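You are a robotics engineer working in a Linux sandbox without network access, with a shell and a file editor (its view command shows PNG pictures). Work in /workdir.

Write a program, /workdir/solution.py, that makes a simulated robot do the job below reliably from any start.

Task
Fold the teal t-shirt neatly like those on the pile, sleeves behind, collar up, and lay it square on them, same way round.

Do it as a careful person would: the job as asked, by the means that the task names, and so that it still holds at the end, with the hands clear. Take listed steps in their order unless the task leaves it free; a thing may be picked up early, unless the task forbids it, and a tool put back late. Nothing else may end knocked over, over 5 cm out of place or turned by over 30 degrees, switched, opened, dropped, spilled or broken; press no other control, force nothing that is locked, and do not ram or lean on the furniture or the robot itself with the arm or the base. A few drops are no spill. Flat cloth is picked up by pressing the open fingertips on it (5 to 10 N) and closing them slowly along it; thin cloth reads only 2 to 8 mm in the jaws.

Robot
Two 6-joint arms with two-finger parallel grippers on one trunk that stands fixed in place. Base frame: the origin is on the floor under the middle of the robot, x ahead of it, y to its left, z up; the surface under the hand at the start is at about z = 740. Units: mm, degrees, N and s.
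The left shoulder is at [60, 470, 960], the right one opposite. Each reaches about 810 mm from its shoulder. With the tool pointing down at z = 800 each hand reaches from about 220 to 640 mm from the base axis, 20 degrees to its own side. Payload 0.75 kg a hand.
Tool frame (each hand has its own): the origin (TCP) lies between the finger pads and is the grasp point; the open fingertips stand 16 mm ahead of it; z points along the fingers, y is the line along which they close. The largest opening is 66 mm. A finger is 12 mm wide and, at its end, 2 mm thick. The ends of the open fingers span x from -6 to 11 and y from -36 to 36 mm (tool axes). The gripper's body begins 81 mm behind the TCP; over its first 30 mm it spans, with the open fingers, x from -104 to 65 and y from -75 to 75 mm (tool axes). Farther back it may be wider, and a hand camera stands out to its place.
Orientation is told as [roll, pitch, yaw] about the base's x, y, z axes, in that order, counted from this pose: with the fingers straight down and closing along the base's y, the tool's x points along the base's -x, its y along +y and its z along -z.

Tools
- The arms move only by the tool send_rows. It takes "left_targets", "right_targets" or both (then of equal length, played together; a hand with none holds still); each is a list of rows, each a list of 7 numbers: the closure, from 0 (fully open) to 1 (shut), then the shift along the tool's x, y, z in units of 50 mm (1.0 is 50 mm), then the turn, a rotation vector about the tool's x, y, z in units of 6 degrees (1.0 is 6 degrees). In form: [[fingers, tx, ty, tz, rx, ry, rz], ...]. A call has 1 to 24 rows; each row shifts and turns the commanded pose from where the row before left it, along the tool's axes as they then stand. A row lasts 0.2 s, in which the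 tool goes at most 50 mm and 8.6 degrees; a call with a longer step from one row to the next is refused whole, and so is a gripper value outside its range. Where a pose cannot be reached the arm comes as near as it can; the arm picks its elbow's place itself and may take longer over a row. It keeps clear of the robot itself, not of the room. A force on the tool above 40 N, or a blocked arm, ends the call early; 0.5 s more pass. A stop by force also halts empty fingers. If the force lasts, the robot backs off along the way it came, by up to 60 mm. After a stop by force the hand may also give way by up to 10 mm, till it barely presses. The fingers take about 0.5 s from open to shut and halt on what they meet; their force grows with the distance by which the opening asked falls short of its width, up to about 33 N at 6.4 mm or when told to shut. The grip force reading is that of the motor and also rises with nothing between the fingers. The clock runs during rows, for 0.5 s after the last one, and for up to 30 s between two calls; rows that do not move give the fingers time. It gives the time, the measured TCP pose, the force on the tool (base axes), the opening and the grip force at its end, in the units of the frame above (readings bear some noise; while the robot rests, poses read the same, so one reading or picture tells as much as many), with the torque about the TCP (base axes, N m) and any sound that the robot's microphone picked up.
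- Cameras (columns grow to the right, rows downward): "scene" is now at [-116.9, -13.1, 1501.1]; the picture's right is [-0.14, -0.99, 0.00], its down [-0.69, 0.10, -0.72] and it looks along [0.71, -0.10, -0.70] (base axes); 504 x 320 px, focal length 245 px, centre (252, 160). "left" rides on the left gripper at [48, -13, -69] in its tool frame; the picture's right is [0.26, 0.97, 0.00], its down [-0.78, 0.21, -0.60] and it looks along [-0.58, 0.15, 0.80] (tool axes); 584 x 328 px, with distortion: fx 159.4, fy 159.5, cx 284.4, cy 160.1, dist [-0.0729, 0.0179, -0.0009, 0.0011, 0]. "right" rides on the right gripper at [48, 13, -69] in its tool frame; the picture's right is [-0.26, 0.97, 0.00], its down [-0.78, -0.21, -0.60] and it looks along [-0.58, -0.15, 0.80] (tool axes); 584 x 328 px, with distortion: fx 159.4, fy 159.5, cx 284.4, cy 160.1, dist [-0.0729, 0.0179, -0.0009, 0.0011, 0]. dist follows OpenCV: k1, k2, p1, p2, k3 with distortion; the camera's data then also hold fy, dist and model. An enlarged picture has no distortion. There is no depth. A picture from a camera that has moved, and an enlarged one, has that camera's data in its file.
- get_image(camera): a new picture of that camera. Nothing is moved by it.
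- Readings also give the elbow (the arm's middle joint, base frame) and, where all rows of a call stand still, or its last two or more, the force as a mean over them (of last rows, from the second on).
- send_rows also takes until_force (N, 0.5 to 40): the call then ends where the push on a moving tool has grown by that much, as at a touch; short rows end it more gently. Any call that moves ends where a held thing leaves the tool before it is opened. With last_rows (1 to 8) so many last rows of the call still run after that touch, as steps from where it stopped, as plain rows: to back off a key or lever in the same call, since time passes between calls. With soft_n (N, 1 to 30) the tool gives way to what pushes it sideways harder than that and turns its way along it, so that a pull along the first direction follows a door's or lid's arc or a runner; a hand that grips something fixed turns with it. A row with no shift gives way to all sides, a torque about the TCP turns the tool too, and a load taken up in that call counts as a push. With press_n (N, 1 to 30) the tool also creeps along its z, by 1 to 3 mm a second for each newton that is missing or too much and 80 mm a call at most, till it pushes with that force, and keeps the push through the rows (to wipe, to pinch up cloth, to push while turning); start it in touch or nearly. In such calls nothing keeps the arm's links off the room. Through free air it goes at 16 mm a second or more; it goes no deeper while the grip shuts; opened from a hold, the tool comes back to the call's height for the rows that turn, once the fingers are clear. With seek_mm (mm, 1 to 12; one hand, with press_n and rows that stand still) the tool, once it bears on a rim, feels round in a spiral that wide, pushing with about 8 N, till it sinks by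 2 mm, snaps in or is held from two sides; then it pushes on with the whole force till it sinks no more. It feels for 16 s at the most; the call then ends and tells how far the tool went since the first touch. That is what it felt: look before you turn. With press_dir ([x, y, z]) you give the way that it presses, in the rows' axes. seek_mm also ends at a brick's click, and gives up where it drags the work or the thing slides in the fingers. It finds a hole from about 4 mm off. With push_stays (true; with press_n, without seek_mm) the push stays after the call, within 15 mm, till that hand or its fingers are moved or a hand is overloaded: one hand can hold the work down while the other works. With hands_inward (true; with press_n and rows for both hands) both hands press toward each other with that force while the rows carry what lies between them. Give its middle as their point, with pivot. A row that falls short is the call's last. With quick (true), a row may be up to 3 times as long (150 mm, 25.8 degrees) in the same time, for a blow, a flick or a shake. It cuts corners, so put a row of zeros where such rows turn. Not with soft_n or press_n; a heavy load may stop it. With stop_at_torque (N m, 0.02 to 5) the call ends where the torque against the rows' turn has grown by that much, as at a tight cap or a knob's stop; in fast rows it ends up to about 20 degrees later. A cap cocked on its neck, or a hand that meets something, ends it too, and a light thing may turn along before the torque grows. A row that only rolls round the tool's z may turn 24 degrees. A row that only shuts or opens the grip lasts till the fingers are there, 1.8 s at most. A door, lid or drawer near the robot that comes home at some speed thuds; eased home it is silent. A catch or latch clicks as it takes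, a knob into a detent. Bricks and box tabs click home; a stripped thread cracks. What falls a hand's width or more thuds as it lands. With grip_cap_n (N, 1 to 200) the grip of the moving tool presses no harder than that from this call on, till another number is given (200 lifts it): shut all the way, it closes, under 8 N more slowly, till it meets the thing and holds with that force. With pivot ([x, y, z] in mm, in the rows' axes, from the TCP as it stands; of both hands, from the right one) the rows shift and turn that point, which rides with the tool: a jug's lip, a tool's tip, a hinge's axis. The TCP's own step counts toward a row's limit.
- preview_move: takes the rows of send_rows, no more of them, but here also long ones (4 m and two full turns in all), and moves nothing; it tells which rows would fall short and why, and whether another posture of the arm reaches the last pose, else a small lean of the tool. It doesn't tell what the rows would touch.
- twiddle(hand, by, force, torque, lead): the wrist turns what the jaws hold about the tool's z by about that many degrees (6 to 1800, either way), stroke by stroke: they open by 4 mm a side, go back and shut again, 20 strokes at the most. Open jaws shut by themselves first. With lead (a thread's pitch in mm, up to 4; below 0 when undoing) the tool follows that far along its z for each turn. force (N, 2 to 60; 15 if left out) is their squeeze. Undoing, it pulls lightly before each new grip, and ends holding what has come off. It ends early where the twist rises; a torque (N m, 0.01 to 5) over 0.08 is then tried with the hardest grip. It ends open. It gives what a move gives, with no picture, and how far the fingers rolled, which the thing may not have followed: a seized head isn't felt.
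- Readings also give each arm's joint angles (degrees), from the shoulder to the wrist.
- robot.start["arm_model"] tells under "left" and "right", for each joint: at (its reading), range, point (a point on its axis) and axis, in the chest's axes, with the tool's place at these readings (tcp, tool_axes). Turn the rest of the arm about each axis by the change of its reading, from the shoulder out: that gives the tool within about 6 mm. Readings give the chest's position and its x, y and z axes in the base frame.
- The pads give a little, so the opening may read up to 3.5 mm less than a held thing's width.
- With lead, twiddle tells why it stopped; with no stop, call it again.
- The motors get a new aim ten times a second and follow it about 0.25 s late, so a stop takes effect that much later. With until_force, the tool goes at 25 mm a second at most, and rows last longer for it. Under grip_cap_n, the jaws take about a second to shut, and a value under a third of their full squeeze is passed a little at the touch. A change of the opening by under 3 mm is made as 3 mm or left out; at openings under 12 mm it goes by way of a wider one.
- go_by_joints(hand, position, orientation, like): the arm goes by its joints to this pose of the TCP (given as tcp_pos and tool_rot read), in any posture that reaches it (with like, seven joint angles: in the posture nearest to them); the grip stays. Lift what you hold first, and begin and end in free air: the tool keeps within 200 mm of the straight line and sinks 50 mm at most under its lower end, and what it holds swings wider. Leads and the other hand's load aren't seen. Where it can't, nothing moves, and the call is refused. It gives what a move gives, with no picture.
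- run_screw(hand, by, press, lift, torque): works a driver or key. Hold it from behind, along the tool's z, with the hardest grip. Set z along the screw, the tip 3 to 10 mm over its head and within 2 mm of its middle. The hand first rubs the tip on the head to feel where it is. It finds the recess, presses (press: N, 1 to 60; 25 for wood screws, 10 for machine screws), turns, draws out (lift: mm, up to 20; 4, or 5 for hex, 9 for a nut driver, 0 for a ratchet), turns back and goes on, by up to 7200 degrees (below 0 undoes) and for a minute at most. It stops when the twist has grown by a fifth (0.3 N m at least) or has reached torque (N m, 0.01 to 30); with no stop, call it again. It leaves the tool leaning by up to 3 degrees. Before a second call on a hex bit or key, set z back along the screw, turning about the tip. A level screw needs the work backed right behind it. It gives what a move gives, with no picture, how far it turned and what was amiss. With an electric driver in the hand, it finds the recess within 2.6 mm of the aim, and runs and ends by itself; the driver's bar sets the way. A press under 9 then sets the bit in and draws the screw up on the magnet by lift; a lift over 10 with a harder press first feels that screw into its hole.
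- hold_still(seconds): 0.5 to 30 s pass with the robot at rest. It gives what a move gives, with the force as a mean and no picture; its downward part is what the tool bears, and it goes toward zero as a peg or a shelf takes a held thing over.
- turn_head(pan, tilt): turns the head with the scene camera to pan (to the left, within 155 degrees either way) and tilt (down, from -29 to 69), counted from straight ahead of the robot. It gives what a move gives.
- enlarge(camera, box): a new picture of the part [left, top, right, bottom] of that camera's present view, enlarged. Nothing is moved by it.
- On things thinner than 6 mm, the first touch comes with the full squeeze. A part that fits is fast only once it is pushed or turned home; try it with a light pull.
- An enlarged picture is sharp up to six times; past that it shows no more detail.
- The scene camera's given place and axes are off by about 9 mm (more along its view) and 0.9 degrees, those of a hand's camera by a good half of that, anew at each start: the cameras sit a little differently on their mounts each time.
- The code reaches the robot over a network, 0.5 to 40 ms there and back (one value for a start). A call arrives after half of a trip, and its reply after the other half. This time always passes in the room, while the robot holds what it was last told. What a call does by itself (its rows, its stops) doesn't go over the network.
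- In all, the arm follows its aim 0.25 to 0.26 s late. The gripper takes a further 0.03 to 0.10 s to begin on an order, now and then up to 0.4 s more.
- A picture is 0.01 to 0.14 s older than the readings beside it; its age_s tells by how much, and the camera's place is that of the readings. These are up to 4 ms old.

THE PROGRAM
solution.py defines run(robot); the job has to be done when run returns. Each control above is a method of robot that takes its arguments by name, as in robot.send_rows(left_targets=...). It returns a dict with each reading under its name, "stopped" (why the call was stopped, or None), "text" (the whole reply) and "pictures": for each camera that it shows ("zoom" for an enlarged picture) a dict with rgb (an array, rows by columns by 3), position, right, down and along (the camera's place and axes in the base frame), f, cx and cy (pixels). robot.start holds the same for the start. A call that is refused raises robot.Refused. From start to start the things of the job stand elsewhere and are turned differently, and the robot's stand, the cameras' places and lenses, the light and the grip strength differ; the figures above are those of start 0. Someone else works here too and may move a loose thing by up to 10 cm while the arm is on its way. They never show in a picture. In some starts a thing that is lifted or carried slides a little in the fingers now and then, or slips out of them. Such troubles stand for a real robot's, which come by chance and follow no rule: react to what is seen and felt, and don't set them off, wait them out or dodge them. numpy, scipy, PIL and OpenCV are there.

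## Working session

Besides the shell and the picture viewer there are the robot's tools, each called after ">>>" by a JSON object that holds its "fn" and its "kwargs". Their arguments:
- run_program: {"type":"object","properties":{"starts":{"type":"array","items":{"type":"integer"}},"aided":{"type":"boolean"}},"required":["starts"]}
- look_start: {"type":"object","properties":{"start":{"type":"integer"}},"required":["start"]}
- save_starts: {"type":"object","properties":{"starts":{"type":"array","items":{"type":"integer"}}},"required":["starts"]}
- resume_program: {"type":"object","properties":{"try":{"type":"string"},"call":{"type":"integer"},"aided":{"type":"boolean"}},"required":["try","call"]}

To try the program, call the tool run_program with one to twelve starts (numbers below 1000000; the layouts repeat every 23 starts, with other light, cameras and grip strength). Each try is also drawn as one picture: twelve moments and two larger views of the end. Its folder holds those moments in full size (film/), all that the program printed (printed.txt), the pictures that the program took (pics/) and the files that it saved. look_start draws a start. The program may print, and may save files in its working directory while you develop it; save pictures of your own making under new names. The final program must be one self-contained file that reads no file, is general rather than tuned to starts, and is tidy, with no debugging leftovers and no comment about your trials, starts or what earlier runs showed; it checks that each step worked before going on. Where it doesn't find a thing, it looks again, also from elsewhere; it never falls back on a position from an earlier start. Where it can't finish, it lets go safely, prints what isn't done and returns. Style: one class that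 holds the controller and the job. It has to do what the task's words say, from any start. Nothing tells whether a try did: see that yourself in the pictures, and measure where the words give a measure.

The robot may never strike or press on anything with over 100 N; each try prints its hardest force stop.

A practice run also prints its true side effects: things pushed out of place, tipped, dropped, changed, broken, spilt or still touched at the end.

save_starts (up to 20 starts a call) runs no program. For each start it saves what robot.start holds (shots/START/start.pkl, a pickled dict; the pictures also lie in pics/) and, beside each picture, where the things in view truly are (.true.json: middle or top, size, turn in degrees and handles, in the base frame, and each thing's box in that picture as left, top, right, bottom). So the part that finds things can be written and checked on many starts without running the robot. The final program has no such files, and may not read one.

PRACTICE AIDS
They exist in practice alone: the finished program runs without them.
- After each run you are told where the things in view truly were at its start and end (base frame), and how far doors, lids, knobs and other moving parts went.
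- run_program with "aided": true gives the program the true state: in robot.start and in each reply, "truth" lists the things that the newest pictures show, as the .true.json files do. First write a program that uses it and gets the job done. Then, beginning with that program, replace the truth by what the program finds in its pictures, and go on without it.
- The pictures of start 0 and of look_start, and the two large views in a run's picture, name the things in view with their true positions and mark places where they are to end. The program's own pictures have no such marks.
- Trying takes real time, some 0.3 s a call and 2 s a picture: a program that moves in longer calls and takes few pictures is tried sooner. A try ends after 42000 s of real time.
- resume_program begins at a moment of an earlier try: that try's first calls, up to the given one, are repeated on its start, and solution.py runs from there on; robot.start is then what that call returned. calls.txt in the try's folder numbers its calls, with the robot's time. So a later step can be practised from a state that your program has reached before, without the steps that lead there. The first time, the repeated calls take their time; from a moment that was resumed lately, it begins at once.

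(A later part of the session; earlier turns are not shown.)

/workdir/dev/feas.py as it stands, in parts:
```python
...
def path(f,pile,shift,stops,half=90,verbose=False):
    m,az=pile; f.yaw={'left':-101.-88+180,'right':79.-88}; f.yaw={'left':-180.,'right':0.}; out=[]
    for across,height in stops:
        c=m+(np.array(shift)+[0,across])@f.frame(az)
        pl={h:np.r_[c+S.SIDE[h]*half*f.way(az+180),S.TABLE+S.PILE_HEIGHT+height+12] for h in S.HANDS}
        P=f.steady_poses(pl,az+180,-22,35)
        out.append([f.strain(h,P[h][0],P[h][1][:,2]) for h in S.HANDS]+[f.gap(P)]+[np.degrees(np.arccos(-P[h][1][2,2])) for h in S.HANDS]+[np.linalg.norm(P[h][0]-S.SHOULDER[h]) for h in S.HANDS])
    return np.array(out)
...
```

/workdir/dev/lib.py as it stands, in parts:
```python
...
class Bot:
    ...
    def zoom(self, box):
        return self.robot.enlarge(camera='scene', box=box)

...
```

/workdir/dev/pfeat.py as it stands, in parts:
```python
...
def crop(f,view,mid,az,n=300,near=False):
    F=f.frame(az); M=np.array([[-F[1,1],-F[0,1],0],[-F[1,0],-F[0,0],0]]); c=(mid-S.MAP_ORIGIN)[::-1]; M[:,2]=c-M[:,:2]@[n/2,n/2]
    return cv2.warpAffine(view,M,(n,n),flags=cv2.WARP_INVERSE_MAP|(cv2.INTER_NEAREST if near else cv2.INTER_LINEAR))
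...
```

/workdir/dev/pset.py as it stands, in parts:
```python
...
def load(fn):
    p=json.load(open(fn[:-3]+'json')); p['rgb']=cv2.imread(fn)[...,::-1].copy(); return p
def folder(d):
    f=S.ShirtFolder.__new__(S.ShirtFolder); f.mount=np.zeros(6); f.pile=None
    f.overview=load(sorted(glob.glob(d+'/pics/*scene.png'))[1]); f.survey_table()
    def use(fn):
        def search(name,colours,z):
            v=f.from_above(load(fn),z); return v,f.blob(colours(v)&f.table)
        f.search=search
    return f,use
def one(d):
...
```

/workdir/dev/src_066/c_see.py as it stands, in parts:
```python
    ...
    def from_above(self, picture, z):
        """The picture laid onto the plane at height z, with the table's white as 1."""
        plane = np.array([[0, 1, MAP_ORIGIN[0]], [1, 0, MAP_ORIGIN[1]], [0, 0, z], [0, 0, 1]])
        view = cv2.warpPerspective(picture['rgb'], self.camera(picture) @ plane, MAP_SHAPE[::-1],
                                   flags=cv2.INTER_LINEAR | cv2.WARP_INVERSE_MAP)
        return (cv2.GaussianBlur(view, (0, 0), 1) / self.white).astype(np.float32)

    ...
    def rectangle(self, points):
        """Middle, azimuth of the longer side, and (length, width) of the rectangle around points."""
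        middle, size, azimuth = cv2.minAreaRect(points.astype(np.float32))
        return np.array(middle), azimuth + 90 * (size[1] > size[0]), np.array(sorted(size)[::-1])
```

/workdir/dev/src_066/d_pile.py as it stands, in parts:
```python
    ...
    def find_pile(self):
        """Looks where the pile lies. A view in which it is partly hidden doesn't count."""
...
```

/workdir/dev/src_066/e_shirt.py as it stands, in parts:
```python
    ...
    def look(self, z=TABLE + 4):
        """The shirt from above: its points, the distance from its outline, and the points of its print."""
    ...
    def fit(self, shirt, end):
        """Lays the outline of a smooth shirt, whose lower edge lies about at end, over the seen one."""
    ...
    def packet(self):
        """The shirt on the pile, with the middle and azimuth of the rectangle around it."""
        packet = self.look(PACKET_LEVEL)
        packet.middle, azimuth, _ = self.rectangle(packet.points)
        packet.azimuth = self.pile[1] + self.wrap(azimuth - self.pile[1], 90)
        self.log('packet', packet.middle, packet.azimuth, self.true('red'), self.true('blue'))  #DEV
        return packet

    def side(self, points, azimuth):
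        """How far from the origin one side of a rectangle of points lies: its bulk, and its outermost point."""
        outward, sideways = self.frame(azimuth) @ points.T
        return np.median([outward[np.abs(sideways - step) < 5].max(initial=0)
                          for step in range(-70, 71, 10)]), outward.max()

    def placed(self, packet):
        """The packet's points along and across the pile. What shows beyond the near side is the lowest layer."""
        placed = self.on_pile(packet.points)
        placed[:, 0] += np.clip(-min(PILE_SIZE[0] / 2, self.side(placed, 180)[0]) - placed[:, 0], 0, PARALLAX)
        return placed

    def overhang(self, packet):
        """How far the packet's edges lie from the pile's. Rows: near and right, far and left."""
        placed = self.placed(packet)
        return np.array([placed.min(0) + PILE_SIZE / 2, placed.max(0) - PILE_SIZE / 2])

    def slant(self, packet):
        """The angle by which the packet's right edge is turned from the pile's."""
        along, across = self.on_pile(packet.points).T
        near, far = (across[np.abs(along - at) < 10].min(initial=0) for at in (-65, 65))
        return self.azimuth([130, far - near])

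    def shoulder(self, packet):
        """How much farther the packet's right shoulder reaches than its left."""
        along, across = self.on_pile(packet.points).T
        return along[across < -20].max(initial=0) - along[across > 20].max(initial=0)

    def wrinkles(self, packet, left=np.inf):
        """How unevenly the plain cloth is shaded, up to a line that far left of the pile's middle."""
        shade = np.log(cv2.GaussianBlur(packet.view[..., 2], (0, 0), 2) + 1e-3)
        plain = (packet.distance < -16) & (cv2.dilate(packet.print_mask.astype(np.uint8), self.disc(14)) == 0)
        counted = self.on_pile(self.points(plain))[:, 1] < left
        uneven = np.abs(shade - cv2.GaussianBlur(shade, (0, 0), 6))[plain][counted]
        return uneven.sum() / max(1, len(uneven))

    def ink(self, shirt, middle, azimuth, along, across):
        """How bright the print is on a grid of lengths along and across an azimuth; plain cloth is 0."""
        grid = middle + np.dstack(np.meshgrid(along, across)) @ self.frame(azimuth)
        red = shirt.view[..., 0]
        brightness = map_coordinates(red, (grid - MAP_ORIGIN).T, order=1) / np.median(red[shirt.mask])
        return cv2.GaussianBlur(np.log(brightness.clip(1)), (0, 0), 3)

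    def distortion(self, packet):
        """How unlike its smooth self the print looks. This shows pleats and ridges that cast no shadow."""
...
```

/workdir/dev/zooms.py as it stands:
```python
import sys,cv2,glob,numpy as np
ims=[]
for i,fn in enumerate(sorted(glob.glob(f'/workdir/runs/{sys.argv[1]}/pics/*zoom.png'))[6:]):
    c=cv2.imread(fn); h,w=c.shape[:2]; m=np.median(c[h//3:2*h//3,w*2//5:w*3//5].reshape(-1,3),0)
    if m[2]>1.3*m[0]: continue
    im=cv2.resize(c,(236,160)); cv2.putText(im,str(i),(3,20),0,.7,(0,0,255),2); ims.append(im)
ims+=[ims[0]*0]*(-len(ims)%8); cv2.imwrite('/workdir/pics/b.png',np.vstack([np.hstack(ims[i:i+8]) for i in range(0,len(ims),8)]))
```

>>> {"fn": "run_program", "kwargs": {"starts": [713022,713005,713019,713017,713008,713015,713016,713009,713011,713013,713001,713010]}}

```text
start 713022: the program ran to its end; ended at 215 s after 138 calls; force stops 0; side effects: none; picture: runs/066_start713022/film.png
truly, at the start (base frame, mm): teal crew t-shirt middle [448.0, 80.0, 768.0], its own corners (two of the hem, then the upper outer ends) [[397.0, 121.0, 742.0], [388.0, 30.0, 742.0], [405.0, -7.0, 741.0], [440.0, 173.0, 741.0]], the middle of its top edge [531.0, 21.0, 742.0], 20% lying open; folded red crew t-shirt middle [425.0, -276.0, 771.0], turned -81.0 degrees; folded blue crew t-shirt middle [438.0, -277.0, 750.0], turned -84.0 degrees
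truly, at the end (base frame, mm): teal crew t-shirt middle [414.0, -286.0, 795.0], its own corners (two of the hem, then the upper outer ends) [[512.0, -244.0, 783.0], [506.0, -299.0, 783.0], [438.0, -246.0, 782.0], [447.0, -317.0, 801.0]], the middle of its top edge [524.0, -274.0, 785.0], 29% lying open

start 713005: the program ran to its end; ended at 203 s after 139 calls; force stops 0; side effects: none; picture: runs/066_start713005/film.png
truly, at the start (base frame, mm): teal crew t-shirt middle [416.0, 44.0, 768.0], its own corners (two of the hem, then the upper outer ends) [[351.0, 49.0, 742.0], [397.0, -31.0, 742.0], [432.0, -51.0, 741.0], [357.0, 116.0, 741.0]], the middle of its top edge [518.0, 44.0, 742.0], 21% lying open; folded red crew t-shirt middle [360.0, -413.0, 771.0], turned -90.0 degrees; folded blue crew t-shirt middle [371.0, -422.0, 750.0], turned -93.0 degrees
truly, at the end (base frame, mm): teal crew t-shirt middle [346.0, -419.0, 792.0], its own corners (two of the hem, then the upper outer ends) [[469.0, -382.0, 783.0], [420.0, -451.0, 783.0], [339.0, -397.0, 783.0], [380.0, -457.0, 790.0]], the middle of its top edge [462.0, -425.0, 788.0], 30% lying open; folded red crew t-shirt middle [353.0, -418.0, 771.0], turned -95.0 degrees; folded blue crew t-shirt middle [363.0, -427.0, 750.0], turned -97.0 degrees

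start 713019: the program ran to its end; ended at 189 s after 130 calls; force stops 0; side effects: none; picture: runs/066_start713019/film.png
truly, at the start (base frame, mm): teal crew t-shirt middle [427.0, 85.0, 768.0], its own corners (two of the hem, then the upper outer ends) [[362.0, 82.0, 742.0], [417.0, 8.0, 742.0], [454.0, -8.0, 741.0], [359.0, 149.0, 741.0]], the middle of its top edge [528.0, 97.0, 742.0], 20% lying open; folded red crew t-shirt middle [470.0, -212.0, 771.0], turned -72.0 degrees; folded blue crew t-shirt middle [483.0, -212.0, 750.0], turned -75.0 degrees
truly, at the end (base frame, mm): teal crew t-shirt middle [481.0, -203.0, 792.0], its own corners (two of the hem, then the upper outer ends) [[562.0, -107.0, 783.0], [567.0, -205.0, 783.0], [491.0, -167.0, 783.0], [533.0, -210.0, 790.0]], the middle of its top edge [584.0, -153.0, 783.0], 30% lying open

start 713017: the program ran to its end; ended at 202 s after 140 calls; force stops 0; side effects: none; picture: runs/066_start713017/film.png
truly, at the start (base frame, mm): teal crew t-shirt middle [381.0, 117.0, 768.0], its own corners (two of the hem, then the upper outer ends) [[319.0, 137.0, 742.0], [344.0, 49.0, 742.0], [374.0, 21.0, 741.0], [340.0, 201.0, 741.0]], the middle of its top edge [480.0, 94.0, 742.0], 20% lying open; folded red crew t-shirt middle [469.0, -318.0, 771.0], turned -77.0 degrees; folded blue crew t-shirt middle [483.0, -317.0, 750.0], turned -80.0 degrees
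truly, at the end (base frame, mm): teal crew t-shirt middle [472.0, -322.0, 792.0], its own corners (two of the hem, then the upper outer ends) [[567.0, -273.0, 783.0], [561.0, -312.0, 783.0], [477.0, -273.0, 783.0], [512.0, -354.0, 792.0]], the middle of its top edge [578.0, -286.0, 786.0], 28% lying open

start 713008: the program ran to its end; ended at 198 s after 138 calls; force stops 0; side effects: none; picture: runs/066_start713008/film.png
truly, at the start (base frame, mm): teal crew t-shirt middle [411.0, 115.0, 768.0], its own corners (two of the hem, then the upper outer ends) [[346.0, 117.0, 742.0], [395.0, 39.0, 742.0], [431.0, 20.0, 741.0], [349.0, 184.0, 741.0]], the middle of its top edge [513.0, 119.0, 742.0], 20% lying open; folded red crew t-shirt middle [430.0, -385.0, 771.0], turned -101.0 degrees; folded blue crew t-shirt middle [438.0, -399.0, 750.0], turned -104.0 degrees
truly, at the end (base frame, mm): teal crew t-shirt middle [442.0, -404.0, 792.0], its own corners (two of the hem, then the upper outer ends) [[553.0, -386.0, 783.0], [519.0, -456.0, 783.0], [437.0, -381.0, 783.0], [497.0, -441.0, 783.0]], the middle of its top edge [550.0, -424.0, 787.0], 30% lying open; folded red crew t-shirt middle [442.0, -407.0, 771.0], turned -99.0 degrees; folded blue crew t-shirt middle [456.0, -399.0, 750.0], turned -102.0 degrees

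start 713015: the program ran to its end; ended at 196 s after 132 calls; force stops 0; side effects: none; picture: runs/066_start713015/film.png
truly, at the start (base frame, mm): teal crew t-shirt middle [349.0, 147.0, 768.0], its own corners (two of the hem, then the upper outer ends) [[284.0, 142.0, 742.0], [340.0, 70.0, 742.0], [378.0, 54.0, 741.0], [280.0, 209.0, 741.0]], the middle of its top edge [450.0, 161.0, 742.0], 21% lying open; folded red crew t-shirt middle [420.0, -285.0, 771.0], turned -60.0 degrees; folded blue crew t-shirt middle [432.0, -290.0, 750.0], turned -63.0 degrees
truly, at the end (base frame, mm): teal crew t-shirt middle [422.0, -282.0, 794.0], its own corners (two of the hem, then the upper outer ends) [[497.0, -200.0, 783.0], [520.0, -255.0, 783.0], [431.0, -235.0, 782.0], [465.0, -304.0, 791.0]], the middle of its top edge [519.0, -225.0, 789.0], 28% lying open

start 713016: the program ran to its end; ended at 551 s after 360 calls; force stops 0; side effects: none; picture: runs/066_start713016/film.png
truly, at the start (base frame, mm): teal crew t-shirt middle [408.0, 39.0, 768.0], its own corners (two of the hem, then the upper outer ends) [[343.0, 39.0, 742.0], [395.0, -37.0, 742.0], [431.0, -55.0, 741.0], [343.0, 106.0, 741.0]], the middle of its top edge [510.0, 47.0, 742.0], 20% lying open; folded red crew t-shirt middle [383.0, -327.0, 771.0], turned -63.0 degrees; folded blue crew t-shirt middle [396.0, -332.0, 750.0], turned -65.0 degrees
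truly, at the end (base frame, mm): teal crew t-shirt middle [370.0, -336.0, 794.0], its own corners (two of the hem, then the upper outer ends) [[433.0, -247.0, 783.0], [449.0, -278.0, 783.0], [351.0, -285.0, 782.0], [411.0, -360.0, 798.0]], the middle of its top edge [458.0, -263.0, 790.0], 28% lying open; folded red crew t-shirt middle [366.0, -333.0, 771.0], turned -51.0 degrees; folded blue crew t-shirt middle [378.0, -332.0, 750.0], turned -52.0 degrees

start 713009: the program ran to its end; ended at 204 s after 137 calls; force stops 0; side effects: none; picture: runs/066_start713009/film.png
truly, at the start (base frame, mm): teal crew t-shirt middle [484.0, 153.0, 768.0], its own corners (two of the hem, then the upper outer ends) [[420.0, 167.0, 742.0], [452.0, 82.0, 742.0], [485.0, 56.0, 741.0], [436.0, 233.0, 741.0]], the middle of its top edge [585.0, 137.0, 742.0], 20% lying open; folded red crew t-shirt middle [391.0, -245.0, 771.0], turned -83.0 degrees; folded blue crew t-shirt middle [404.0, -248.0, 750.0], turned -86.0 degrees
truly, at the end (base frame, mm): teal crew t-shirt middle [386.0, -251.0, 793.0], its own corners (two of the hem, then the upper outer ends) [[504.0, -186.0, 783.0], [456.0, -224.0, 783.0], [377.0, -193.0, 782.0], [416.0, -293.0, 796.0]], the middle of its top edge [502.0, -250.0, 788.0], 27% lying open

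start 713011: the program ran to its end; ended at 557 s after 353 calls; force stops 0; side effects: none; picture: runs/066_start713011/film.png
truly, at the start (base frame, mm): teal crew t-shirt middle [396.0, 158.0, 768.0], its own corners (two of the hem, then the upper outer ends) [[336.0, 185.0, 742.0], [351.0, 95.0, 742.0], [377.0, 63.0, 741.0], [365.0, 246.0, 741.0]], the middle of its top edge [491.0, 122.0, 742.0], 20% lying open; folded red crew t-shirt middle [431.0, -178.0, 771.0], turned -102.0 degrees; folded blue crew t-shirt middle [439.0, -191.0, 750.0], turned -104.0 degrees
truly, at the end (base frame, mm): teal crew t-shirt middle [449.0, -184.0, 795.0], its own corners (two of the hem, then the upper outer ends) [[553.0, -146.0, 783.0], [531.0, -181.0, 786.0], [472.0, -131.0, 783.0], [481.0, -228.0, 800.0]], the middle of its top edge [558.0, -150.0, 799.0], 27% lying open

start 713013: the program ran to its end; ended at 193 s after 134 calls; force stops 0; side effects: none; picture: runs/066_start713013/film.png
truly, at the start (base frame, mm): teal crew t-shirt middle [439.0, 66.0, 768.0], its own corners (two of the hem, then the upper outer ends) [[384.0, 102.0, 742.0], [385.0, 10.0, 742.0], [406.0, -25.0, 741.0], [422.0, 158.0, 741.0]], the middle of its top edge [528.0, 16.0, 742.0], 20% lying open; folded red crew t-shirt middle [450.0, -357.0, 771.0], turned -115.0 degrees; folded blue crew t-shirt middle [455.0, -363.0, 750.0], turned -117.0 degrees
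truly, at the end (base frame, mm): teal crew t-shirt middle [422.0, -367.0, 793.0], its own corners (two of the hem, then the upper outer ends) [[531.0, -370.0, 783.0], [487.0, -407.0, 783.0], [466.0, -334.0, 783.0], [445.0, -414.0, 792.0]], the middle of its top edge [531.0, -409.0, 783.0], 29% lying open; folded red crew t-shirt middle [430.0, -370.0, 771.0], turned -116.0 degrees; folded blue crew t-shirt middle [447.0, -360.0, 750.0], turned -116.0 degrees

start 713001: the program ran to its end; ended at 190 s after 131 calls; force stops 0; side effects: none; picture: runs/066_start713001/film.png
truly, at the start (base frame, mm): teal crew t-shirt middle [426.0, 18.0, 768.0], its own corners (two of the hem, then the upper outer ends) [[361.0, 27.0, 742.0], [400.0, -55.0, 742.0], [434.0, -78.0, 741.0], [371.0, 94.0, 741.0]], the middle of its top edge [527.0, 10.0, 742.0], 20% lying open; folded red crew t-shirt middle [323.0, -269.0, 771.0], turned -105.0 degrees; folded blue crew t-shirt middle [330.0, -280.0, 750.0], turned -108.0 degrees
truly, at the end (base frame, mm): teal crew t-shirt middle [327.0, -267.0, 794.0], its own corners (two of the hem, then the upper outer ends) [[430.0, -264.0, 783.0], [411.0, -301.0, 783.0], [385.0, -238.0, 783.0], [344.0, -314.0, 791.0]], the middle of its top edge [438.0, -288.0, 785.0], 28% lying open

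start 713010: the program ran to its end; ended at 207 s after 146 calls; force stops 0; side effects: none; picture: runs/066_start713010/film.png
truly, at the start (base frame, mm): teal crew t-shirt middle [557.0, 186.0, 768.0], its own corners (two of the hem, then the upper outer ends) [[498.0, 214.0, 742.0], [511.0, 123.0, 742.0], [537.0, 91.0, 741.0], [527.0, 274.0, 741.0]], the middle of its top edge [652.0, 149.0, 742.0], 21% lying open; folded red crew t-shirt middle [542.0, -304.0, 771.0], turned -103.0 degrees; folded blue crew t-shirt middle [550.0, -317.0, 750.0], turned -105.0 degrees
truly, at the end (base frame, mm): teal crew t-shirt middle [539.0, -319.0, 793.0], its own corners (two of the hem, then the upper outer ends) [[653.0, -319.0, 783.0], [636.0, -356.0, 783.0], [583.0, -256.0, 782.0], [569.0, -366.0, 791.0]], the middle of its top edge [633.0, -369.0, 792.0], 26% lying open; yellow wide-footed mug middle [3.0, 737.0, 772.0], turned 30.0 degrees
```

```bash
cd /workdir && md5sum solution.py dev/final_066.py && for d in runs/066_start*; do echo "== $d: $(head -5 $d/printed.txt)"; done; python3 dev/replay.py 066; python3 dev/zooms.py 066_start713016; cp pics/b.png pics/b16.png; python3 dev/zooms.py 066_start713011
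```

```text
b3ad513d410509c46b85a5ca0125cf75  solution.py
b3ad513d410509c46b85a5ca0125cf75  dev/final_066.py
== runs/066_start713001: 
== runs/066_start713005: 
== runs/066_start713008: 
== runs/066_start713009: 
== runs/066_start713010: 
== runs/066_start713011: 
== runs/066_start713013: 
== runs/066_start713015: 
== runs/066_start713016: 
== runs/066_start713017: 
== runs/066_start713019: 
== runs/066_start713022: 
713001 looks 15 lays [58] size [-2 -2] edges [9 3 4 4] turn -1 out 1 dist 37 wr 15 [] | end [-4 -2] out 2 dist 42 [] pile 1 mm 2 deg
713005 looks 15 lays [40] size [10 12] edges [-1 -9  8  3] turn 0 out 8 dist 50 wr 15 [] | end [ 8 16] out 7 dist 73 [] pile 8 mm -5 deg
713008 looks 15 lays [49] size [ 6 20] edges [-3 -9  8 10] turn -2 out 8 dist 54 wr 14 [] | end [ 3 31] out 5 dist 46 ['its size is not that of the pile'] pile 19 mm 3 deg
713009 looks 16 lays [78, 62] size [  8 -10] edges [-2  6  6 -4] turn -0 out 9 dist 54 wr 19 [] | end [  8 -10] out 8 dist 66 [] pile 6 mm -1 deg
713010 looks 17 lays [64] size [-7 -6] edges [ 4  6 -2 -1] turn 3 out 6 dist 70 wr 19 [] | end [-4 -6] out 7 dist 85 [] pile 16 mm -8 deg
713011 looks 42 lays [158, 120, 167, 119] size [-7 -2] edges [ 6  9 -4 12] turn -4 out 5 dist 24 wr 20 [] | end [-7 -2] out 4 dist 24 [] pile 24 mm 23 deg
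713013 looks 15 lays [80] size [-6  0] edges [ 6 -3 -5  1] turn 2 out 4 dist 122 wr 16 [] | end [-9 10] out 5 dist 115 [] pile 25 mm -0 deg
713015 looks 15 lays [55] size [ 3 -3] edges [13  5 16  3] turn 0 out 1 dist 68 wr 20 [] | end [2 9] out 4 dist 91 [] pile 6 mm -4 deg
713016 looks 42 lays [168, 55] size [ 5 -7] edges [10 -2 16 -8] turn 1 out 2 dist 65 wr 16 [] | end [-1  0] out 1 dist 41 [] pile 21 mm 11 deg
713017 looks 16 lays [57, 108] size [-5  1] edges [13 -2  7  2] turn -1 out 1 dist 69 wr 21 [] | end [-7 14] out 7 dist 46 [] pile 6 mm 6 deg
713019 looks 15 lays [52] size [-12  14] edges [10 -3  0  9] turn -2 out 6 dist 45 wr 15 [] | end [-8 19] out 6 dist 35 [] pile 17 mm 7 deg
713022 looks 16 lays [140, 77] size [-4  2] edges [ 0 -9 -1  4] turn -5 out 2 dist 71 wr 15 [] | end [-5 11] out 6 dist 74 [] pile 6 mm -4 deg
```

View /workdir/pics/a.png

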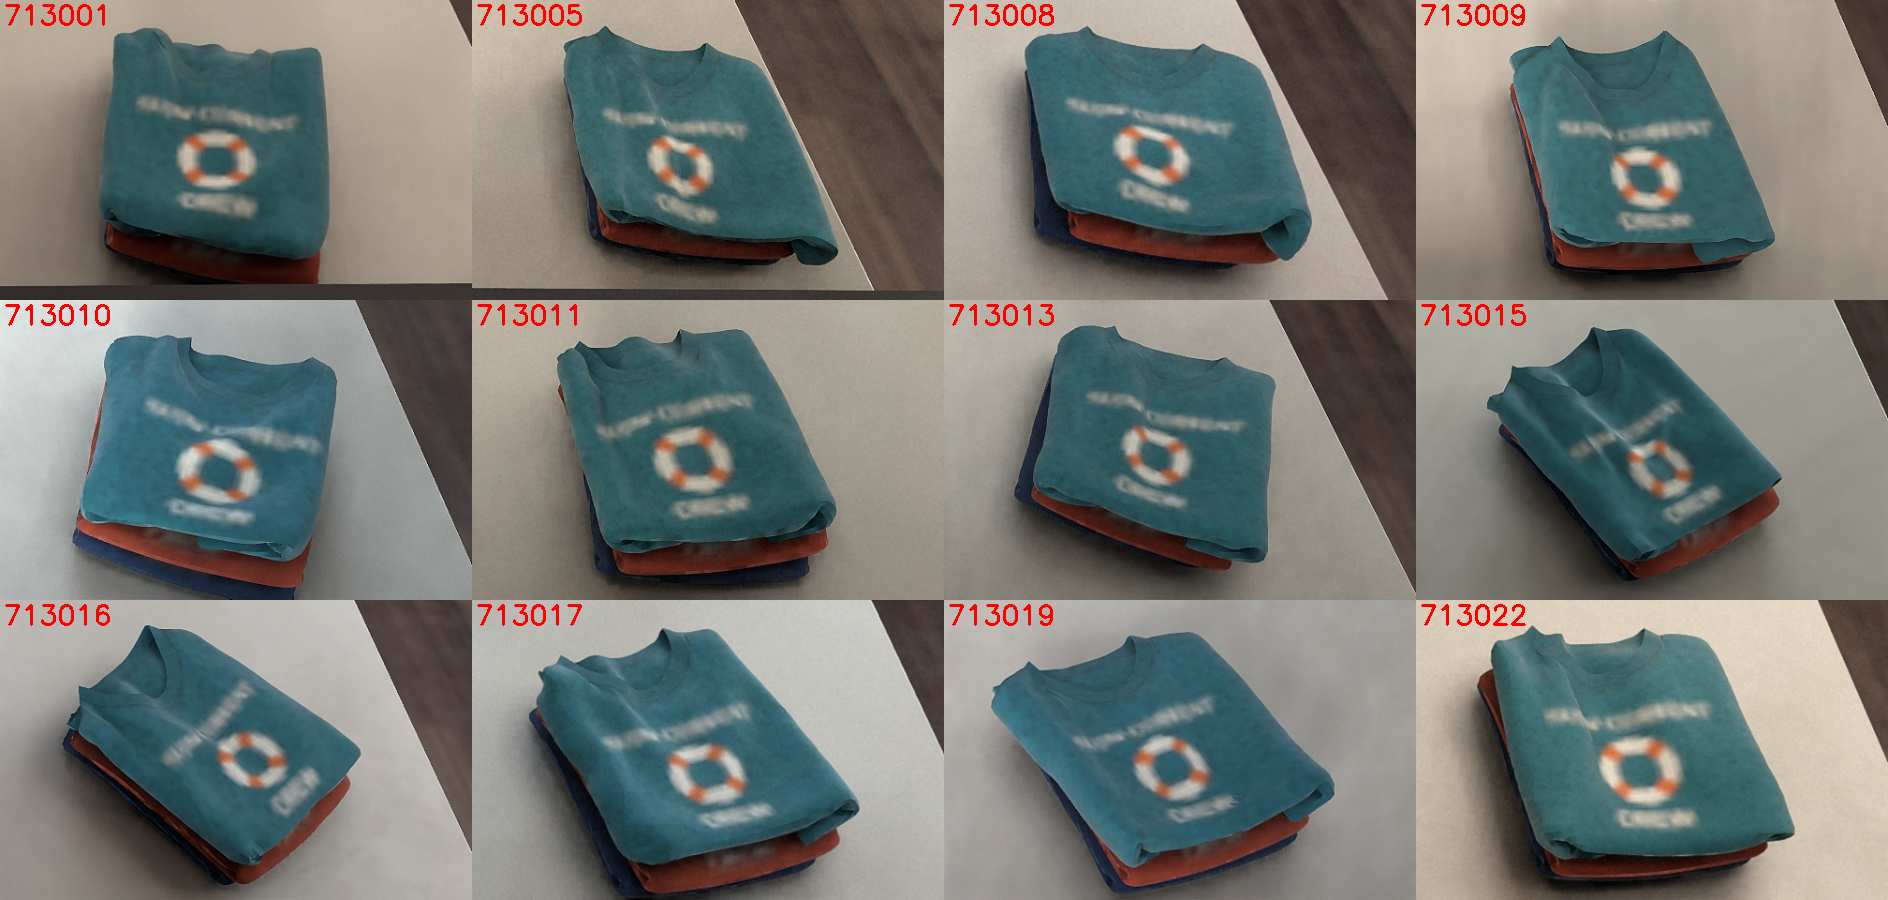

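View /workdir/pics/b.png

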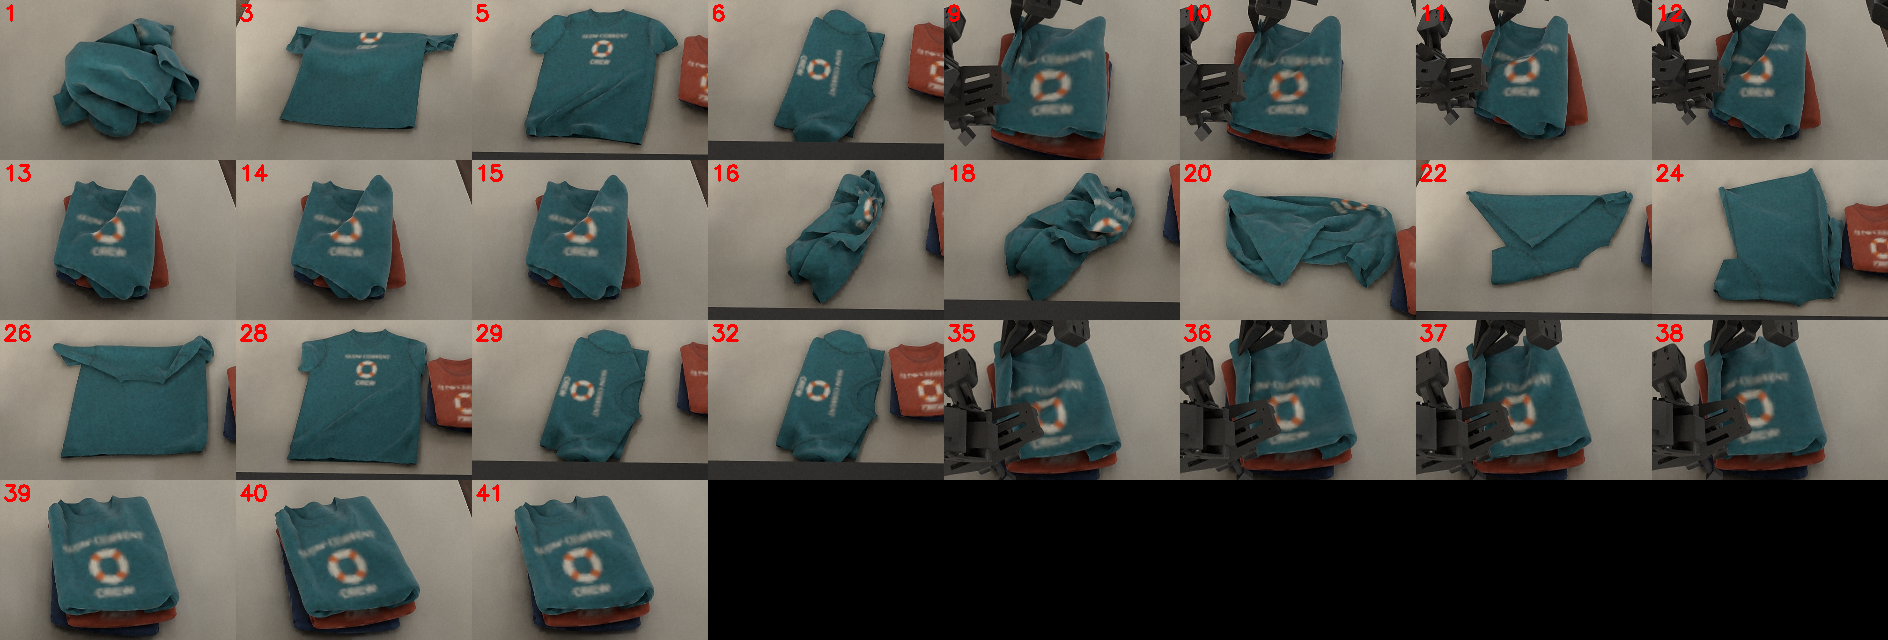

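View /workdir/pics/b16.png

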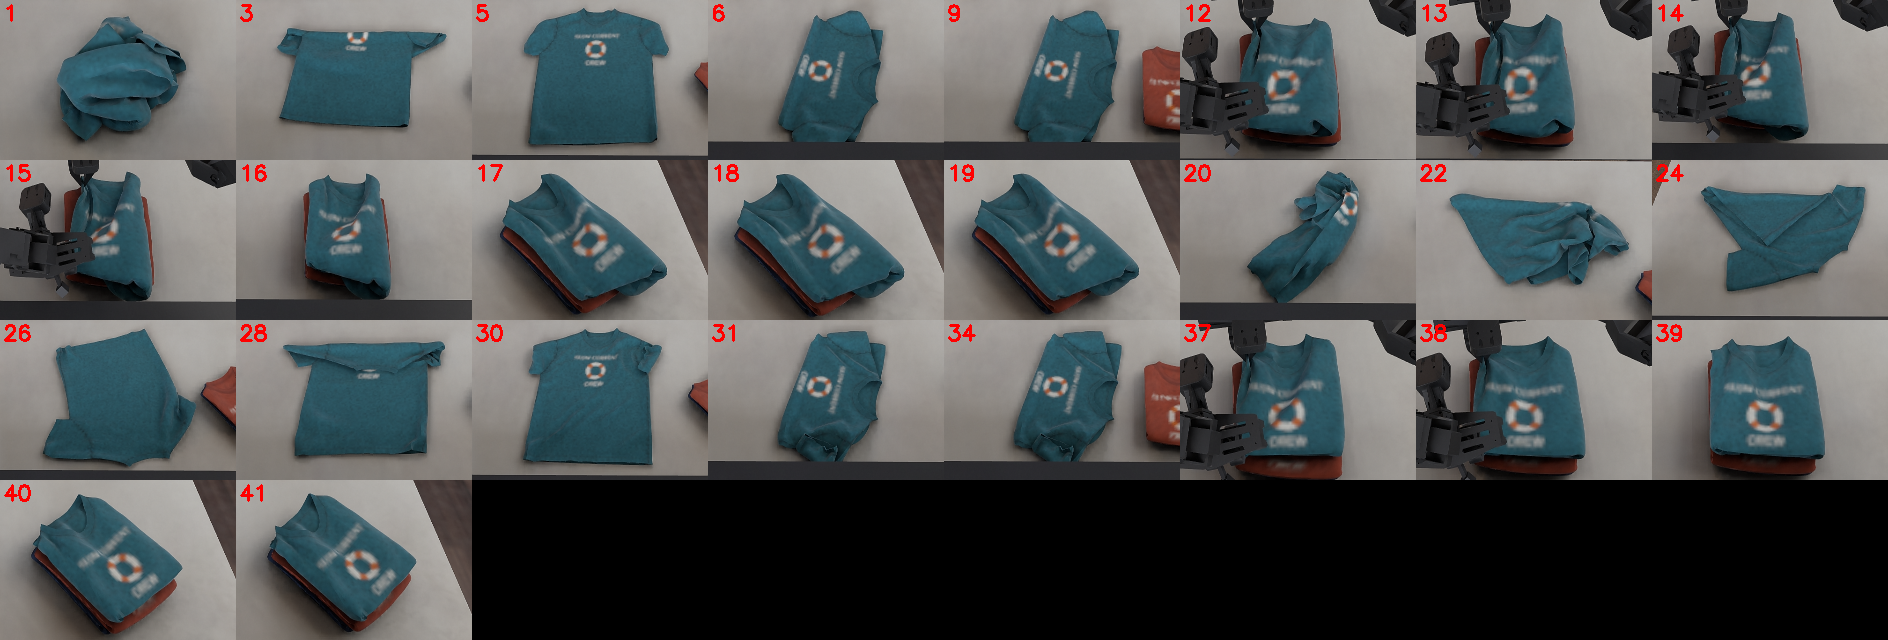

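```bash
cd /workdir && ls -la --time-style=full-iso runs/066_start*/film.png | awk '{print $6,$7,$9}' | sort | tail -2; python3 - <<'E'
import sys;sys.path.insert(0,'/workdir/dev')
from pset import *
for s in ('713011','713016'):
    d='/workdir/runs/066_start'+s; f,use=folder(d); Z=sorted(glob.glob(d+'/pics/*zoom.png'))[6:]
    L=[l.split() for l in open(d+'/calls.txt')]; E=[l for l in L if l[3]=='enlarge'][6:]
    def red(fn):
        c=cv2.imread(fn); h,w=c.shape[:2]; c=np.median(c[h//3:2*h//3,w*2//5:w*3//5].reshape(-1,3),0); return c[2]>1.3*c[0]
    for i,fn in enumerate(Z):
        if red(fn): use(fn); f.find_pile(); print(s,i,'call',E[i][0],E[i][1],'s',f.pile[0].round(),round(f.pile[1]))
E
```

```text
1970-01-01 00:00:00.000000000 runs/066_start713019/film.png
1970-01-01 00:00:00.000000000 runs/066_start713022/film.png
713011 0 call 19 17.6 s [ 436. -189.] -12
713011 2 call 23 18.7 s [ 436. -189.] -12
713011 4 call 41 52.0 s [ 436. -189.] -12
713011 7 call 76 111.6 s [ 436. -189.] -12
713011 8 call 86 128.5 s [ 436. -189.] -12
713011 17 call 146 224.4 s [ 437. -206.] 0
713011 19 call 161 244.5 s [ 437. -206.] 0
713011 21 call 181 278.2 s [ 437. -206.] 0
713011 23 call 199 307.1 s [ 437. -206.] 0
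713011 25 call 218 337.9 s [ 437. -206.] 0
713011 27 call 236 366.1 s [ 442. -207.] 1
713011 30 call 270 422.9 s [ 442. -208.] 1
713011 31 call 281 438.3 s [ 439. -138.] 7
713011 33 call 285 439.2 s [ 439. -138.] 7
713011 34 call 295 455.9 s [ 439. -138.] 7
713016 0 call 19 17.1 s [ 394. -329.] 28
713016 2 call 23 18.0 s [ 394. -329.] 28
713016 4 call 41 51.2 s [ 394. -329.] 28
713016 7 call 75 109.0 s [ 394. -329.] 28
713016 8 call 89 129.6 s [ 357. -153.] -3
713016 10 call 93 130.8 s [ 357. -153.] -3
713016 11 call 103 146.9 s [ 357. -153.] -3
713016 21 call 178 263.9 s [ 410. -318.] 36
713016 23 call 198 296.1 s [ 410. -318.] 36
713016 25 call 216 326.2 s [ 410. -318.] 36
713016 27 call 234 354.7 s [ 410. -318.] 36
713016 29 call 252 382.5 s [ 410. -318.] 36
713016 32 call 286 440.1 s [ 410. -318.] 36
713016 33 call 300 460.8 s [ 364. -156.] -4
713016 35 call 304 461.7 s [ 364. -156.] -4
713016 36 call 314 478.7 s [ 364. -155.] -4
```

```bash
cd /workdir && cat > dev/lay66.py <<'E'
import sys;sys.path.insert(0,'/workdir/dev')
from pset import *
from pfeat import crop
ims=[]
for s in sys.argv[1:]:
    d='/workdir/runs/'+s; f,use=folder(d); Z=sorted(glob.glob(d+'/pics/*zoom.png'))[6:]
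    for r in one(d):
        for fn in Z[:Z.index(r['fn'])][::-1]:
            use(fn)
            try: sh=f.look()
            except Exception: continue
            if len(sh.points)>105000:
                fl=f.fit(sh,S.HEM); f.motif=f.ink(sh,fl.origin,fl.azimuth,range(-75,45),range(-65,35)); break
        f.pile=r['pile']; use(r['fn']); p=f.packet(); o=f.overhang(p)+np.diag([0,S.SPREAD])*(r['kind']=='hold')
        print(s,r['kind'],r['n'],'over',o.round().ravel(),'longer %.0f slant %.0f flap %.0f shoulder %.0f wr %.0f dist %.0f'%(o[1,0]-o[0,0],f.slant(p),np.ptp(f.side(f.placed(p),180)),f.shoulder(p),f.wrinkles(p,25)*1000,f.distortion(p)*1000))
        v=crop(f,f.from_above(load(r['fn']),S.TABLE+S.PILE_HEIGHT-9),*f.pile,n=360); im=np.ascontiguousarray(np.clip(v*260,0,255).astype(np.uint8)[...,::-1])
        cv2.rectangle(im,(180-90,180-105),(180+90,180+115),(0,255,255),1); cv2.putText(im,s[-6:]+' '+r['kind']+str(r['n']),(3,16),0,.6,(0,0,255),2); ims.append(cv2.resize(im,(310,310)))
ims+=[ims[0]*0]*(-len(ims)%6); cv2.imwrite('/workdir/pics/a.png',np.vstack([np.hstack(ims[i:i+6]) for i in range(0,len(ims),6)]))
E
python3 dev/lay66.py 066_start713011 066_start713016 2>/dev/null
```

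```text
066_start713011 hold 1 over [ 7. 13. 24. -5.] longer 17 slant 2 flap 0 shoulder 28 wr 15 dist 99
066_start713011 hold 2 over [ 2.  8. 24. -6.] longer 23 slant -1 flap 0 shoulder 38 wr 18 dist 77
066_start713011 hold 3 over [-26.  17.   9.  -6.] longer 34 slant 2 flap 10 shoulder 26 wr 26 dist 227
066_start713011 hold 4 over [-23.  11.  29. -10.] longer 52 slant -1 flap 12 shoulder 48 wr 19 dist 300
066_start713011 final 4 over [-23.   7.  25.  -7.] longer 48 slant -1 flap 10 shoulder 38 wr 21 dist 255
066_start713011 hold 1 over [8. 9. 2. 2.] longer -6 slant 0 flap 2 shoulder -8 wr 22 dist 159
066_start713011 hold 2 over [ 6.  7. -0. -6.] longer -7 slant -0 flap 4 shoulder -10 wr 26 dist 120
066_start713011 hold 3 over [11.  6. -1. -9.] longer -12 slant 1 flap 0 shoulder 5 wr 22 dist 167
066_start713011 hold 4 over [ 6. 12. -4. -5.] longer -11 slant -1 flap 0 shoulder -1 wr 18 dist 119
066_start713011 final 4 over [ 6.  9. -4. 12.] longer -10 slant -0 flap 0 shoulder -2 wr 16 dist 24
066_start713016 hold 1 over [ 0. 13.  2.  4.] longer 2 slant -3 flap 0 shoulder 5 wr 31 dist 99
066_start713016 hold 2 over [ 0. 12. 24. -6.] longer 24 slant 1 flap 0 shoulder 23 wr 29 dist 93
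066_start713016 hold 3 over [-24.  16.  12.  -7.] longer 37 slant 1 flap 13 shoulder 16 wr 40 dist 306
066_start713016 hold 4 over [-29.  22.  14.  -9.] longer 43 slant 1 flap 14 shoulder 17 wr 56 dist 415
066_start713016 final 4 over [-29.  18.  15.  -7.] longer 43 slant 0 flap 13 shoulder 9 wr 55 dist 396
066_start713016 hold 1 over [19.  3. 27. -4.] longer 8 slant -2 flap 0 shoulder 23 wr 18 dist 168
066_start713016 hold 2 over [ 9.  0. 16. -5.] longer 7 slant 2 flap 0 shoulder 25 wr 18 dist 55
066_start713016 final 2 over [10. -2. 16. -8.] longer 6 slant 2 flap 0 shoulder 14 wr 16 dist 65
```

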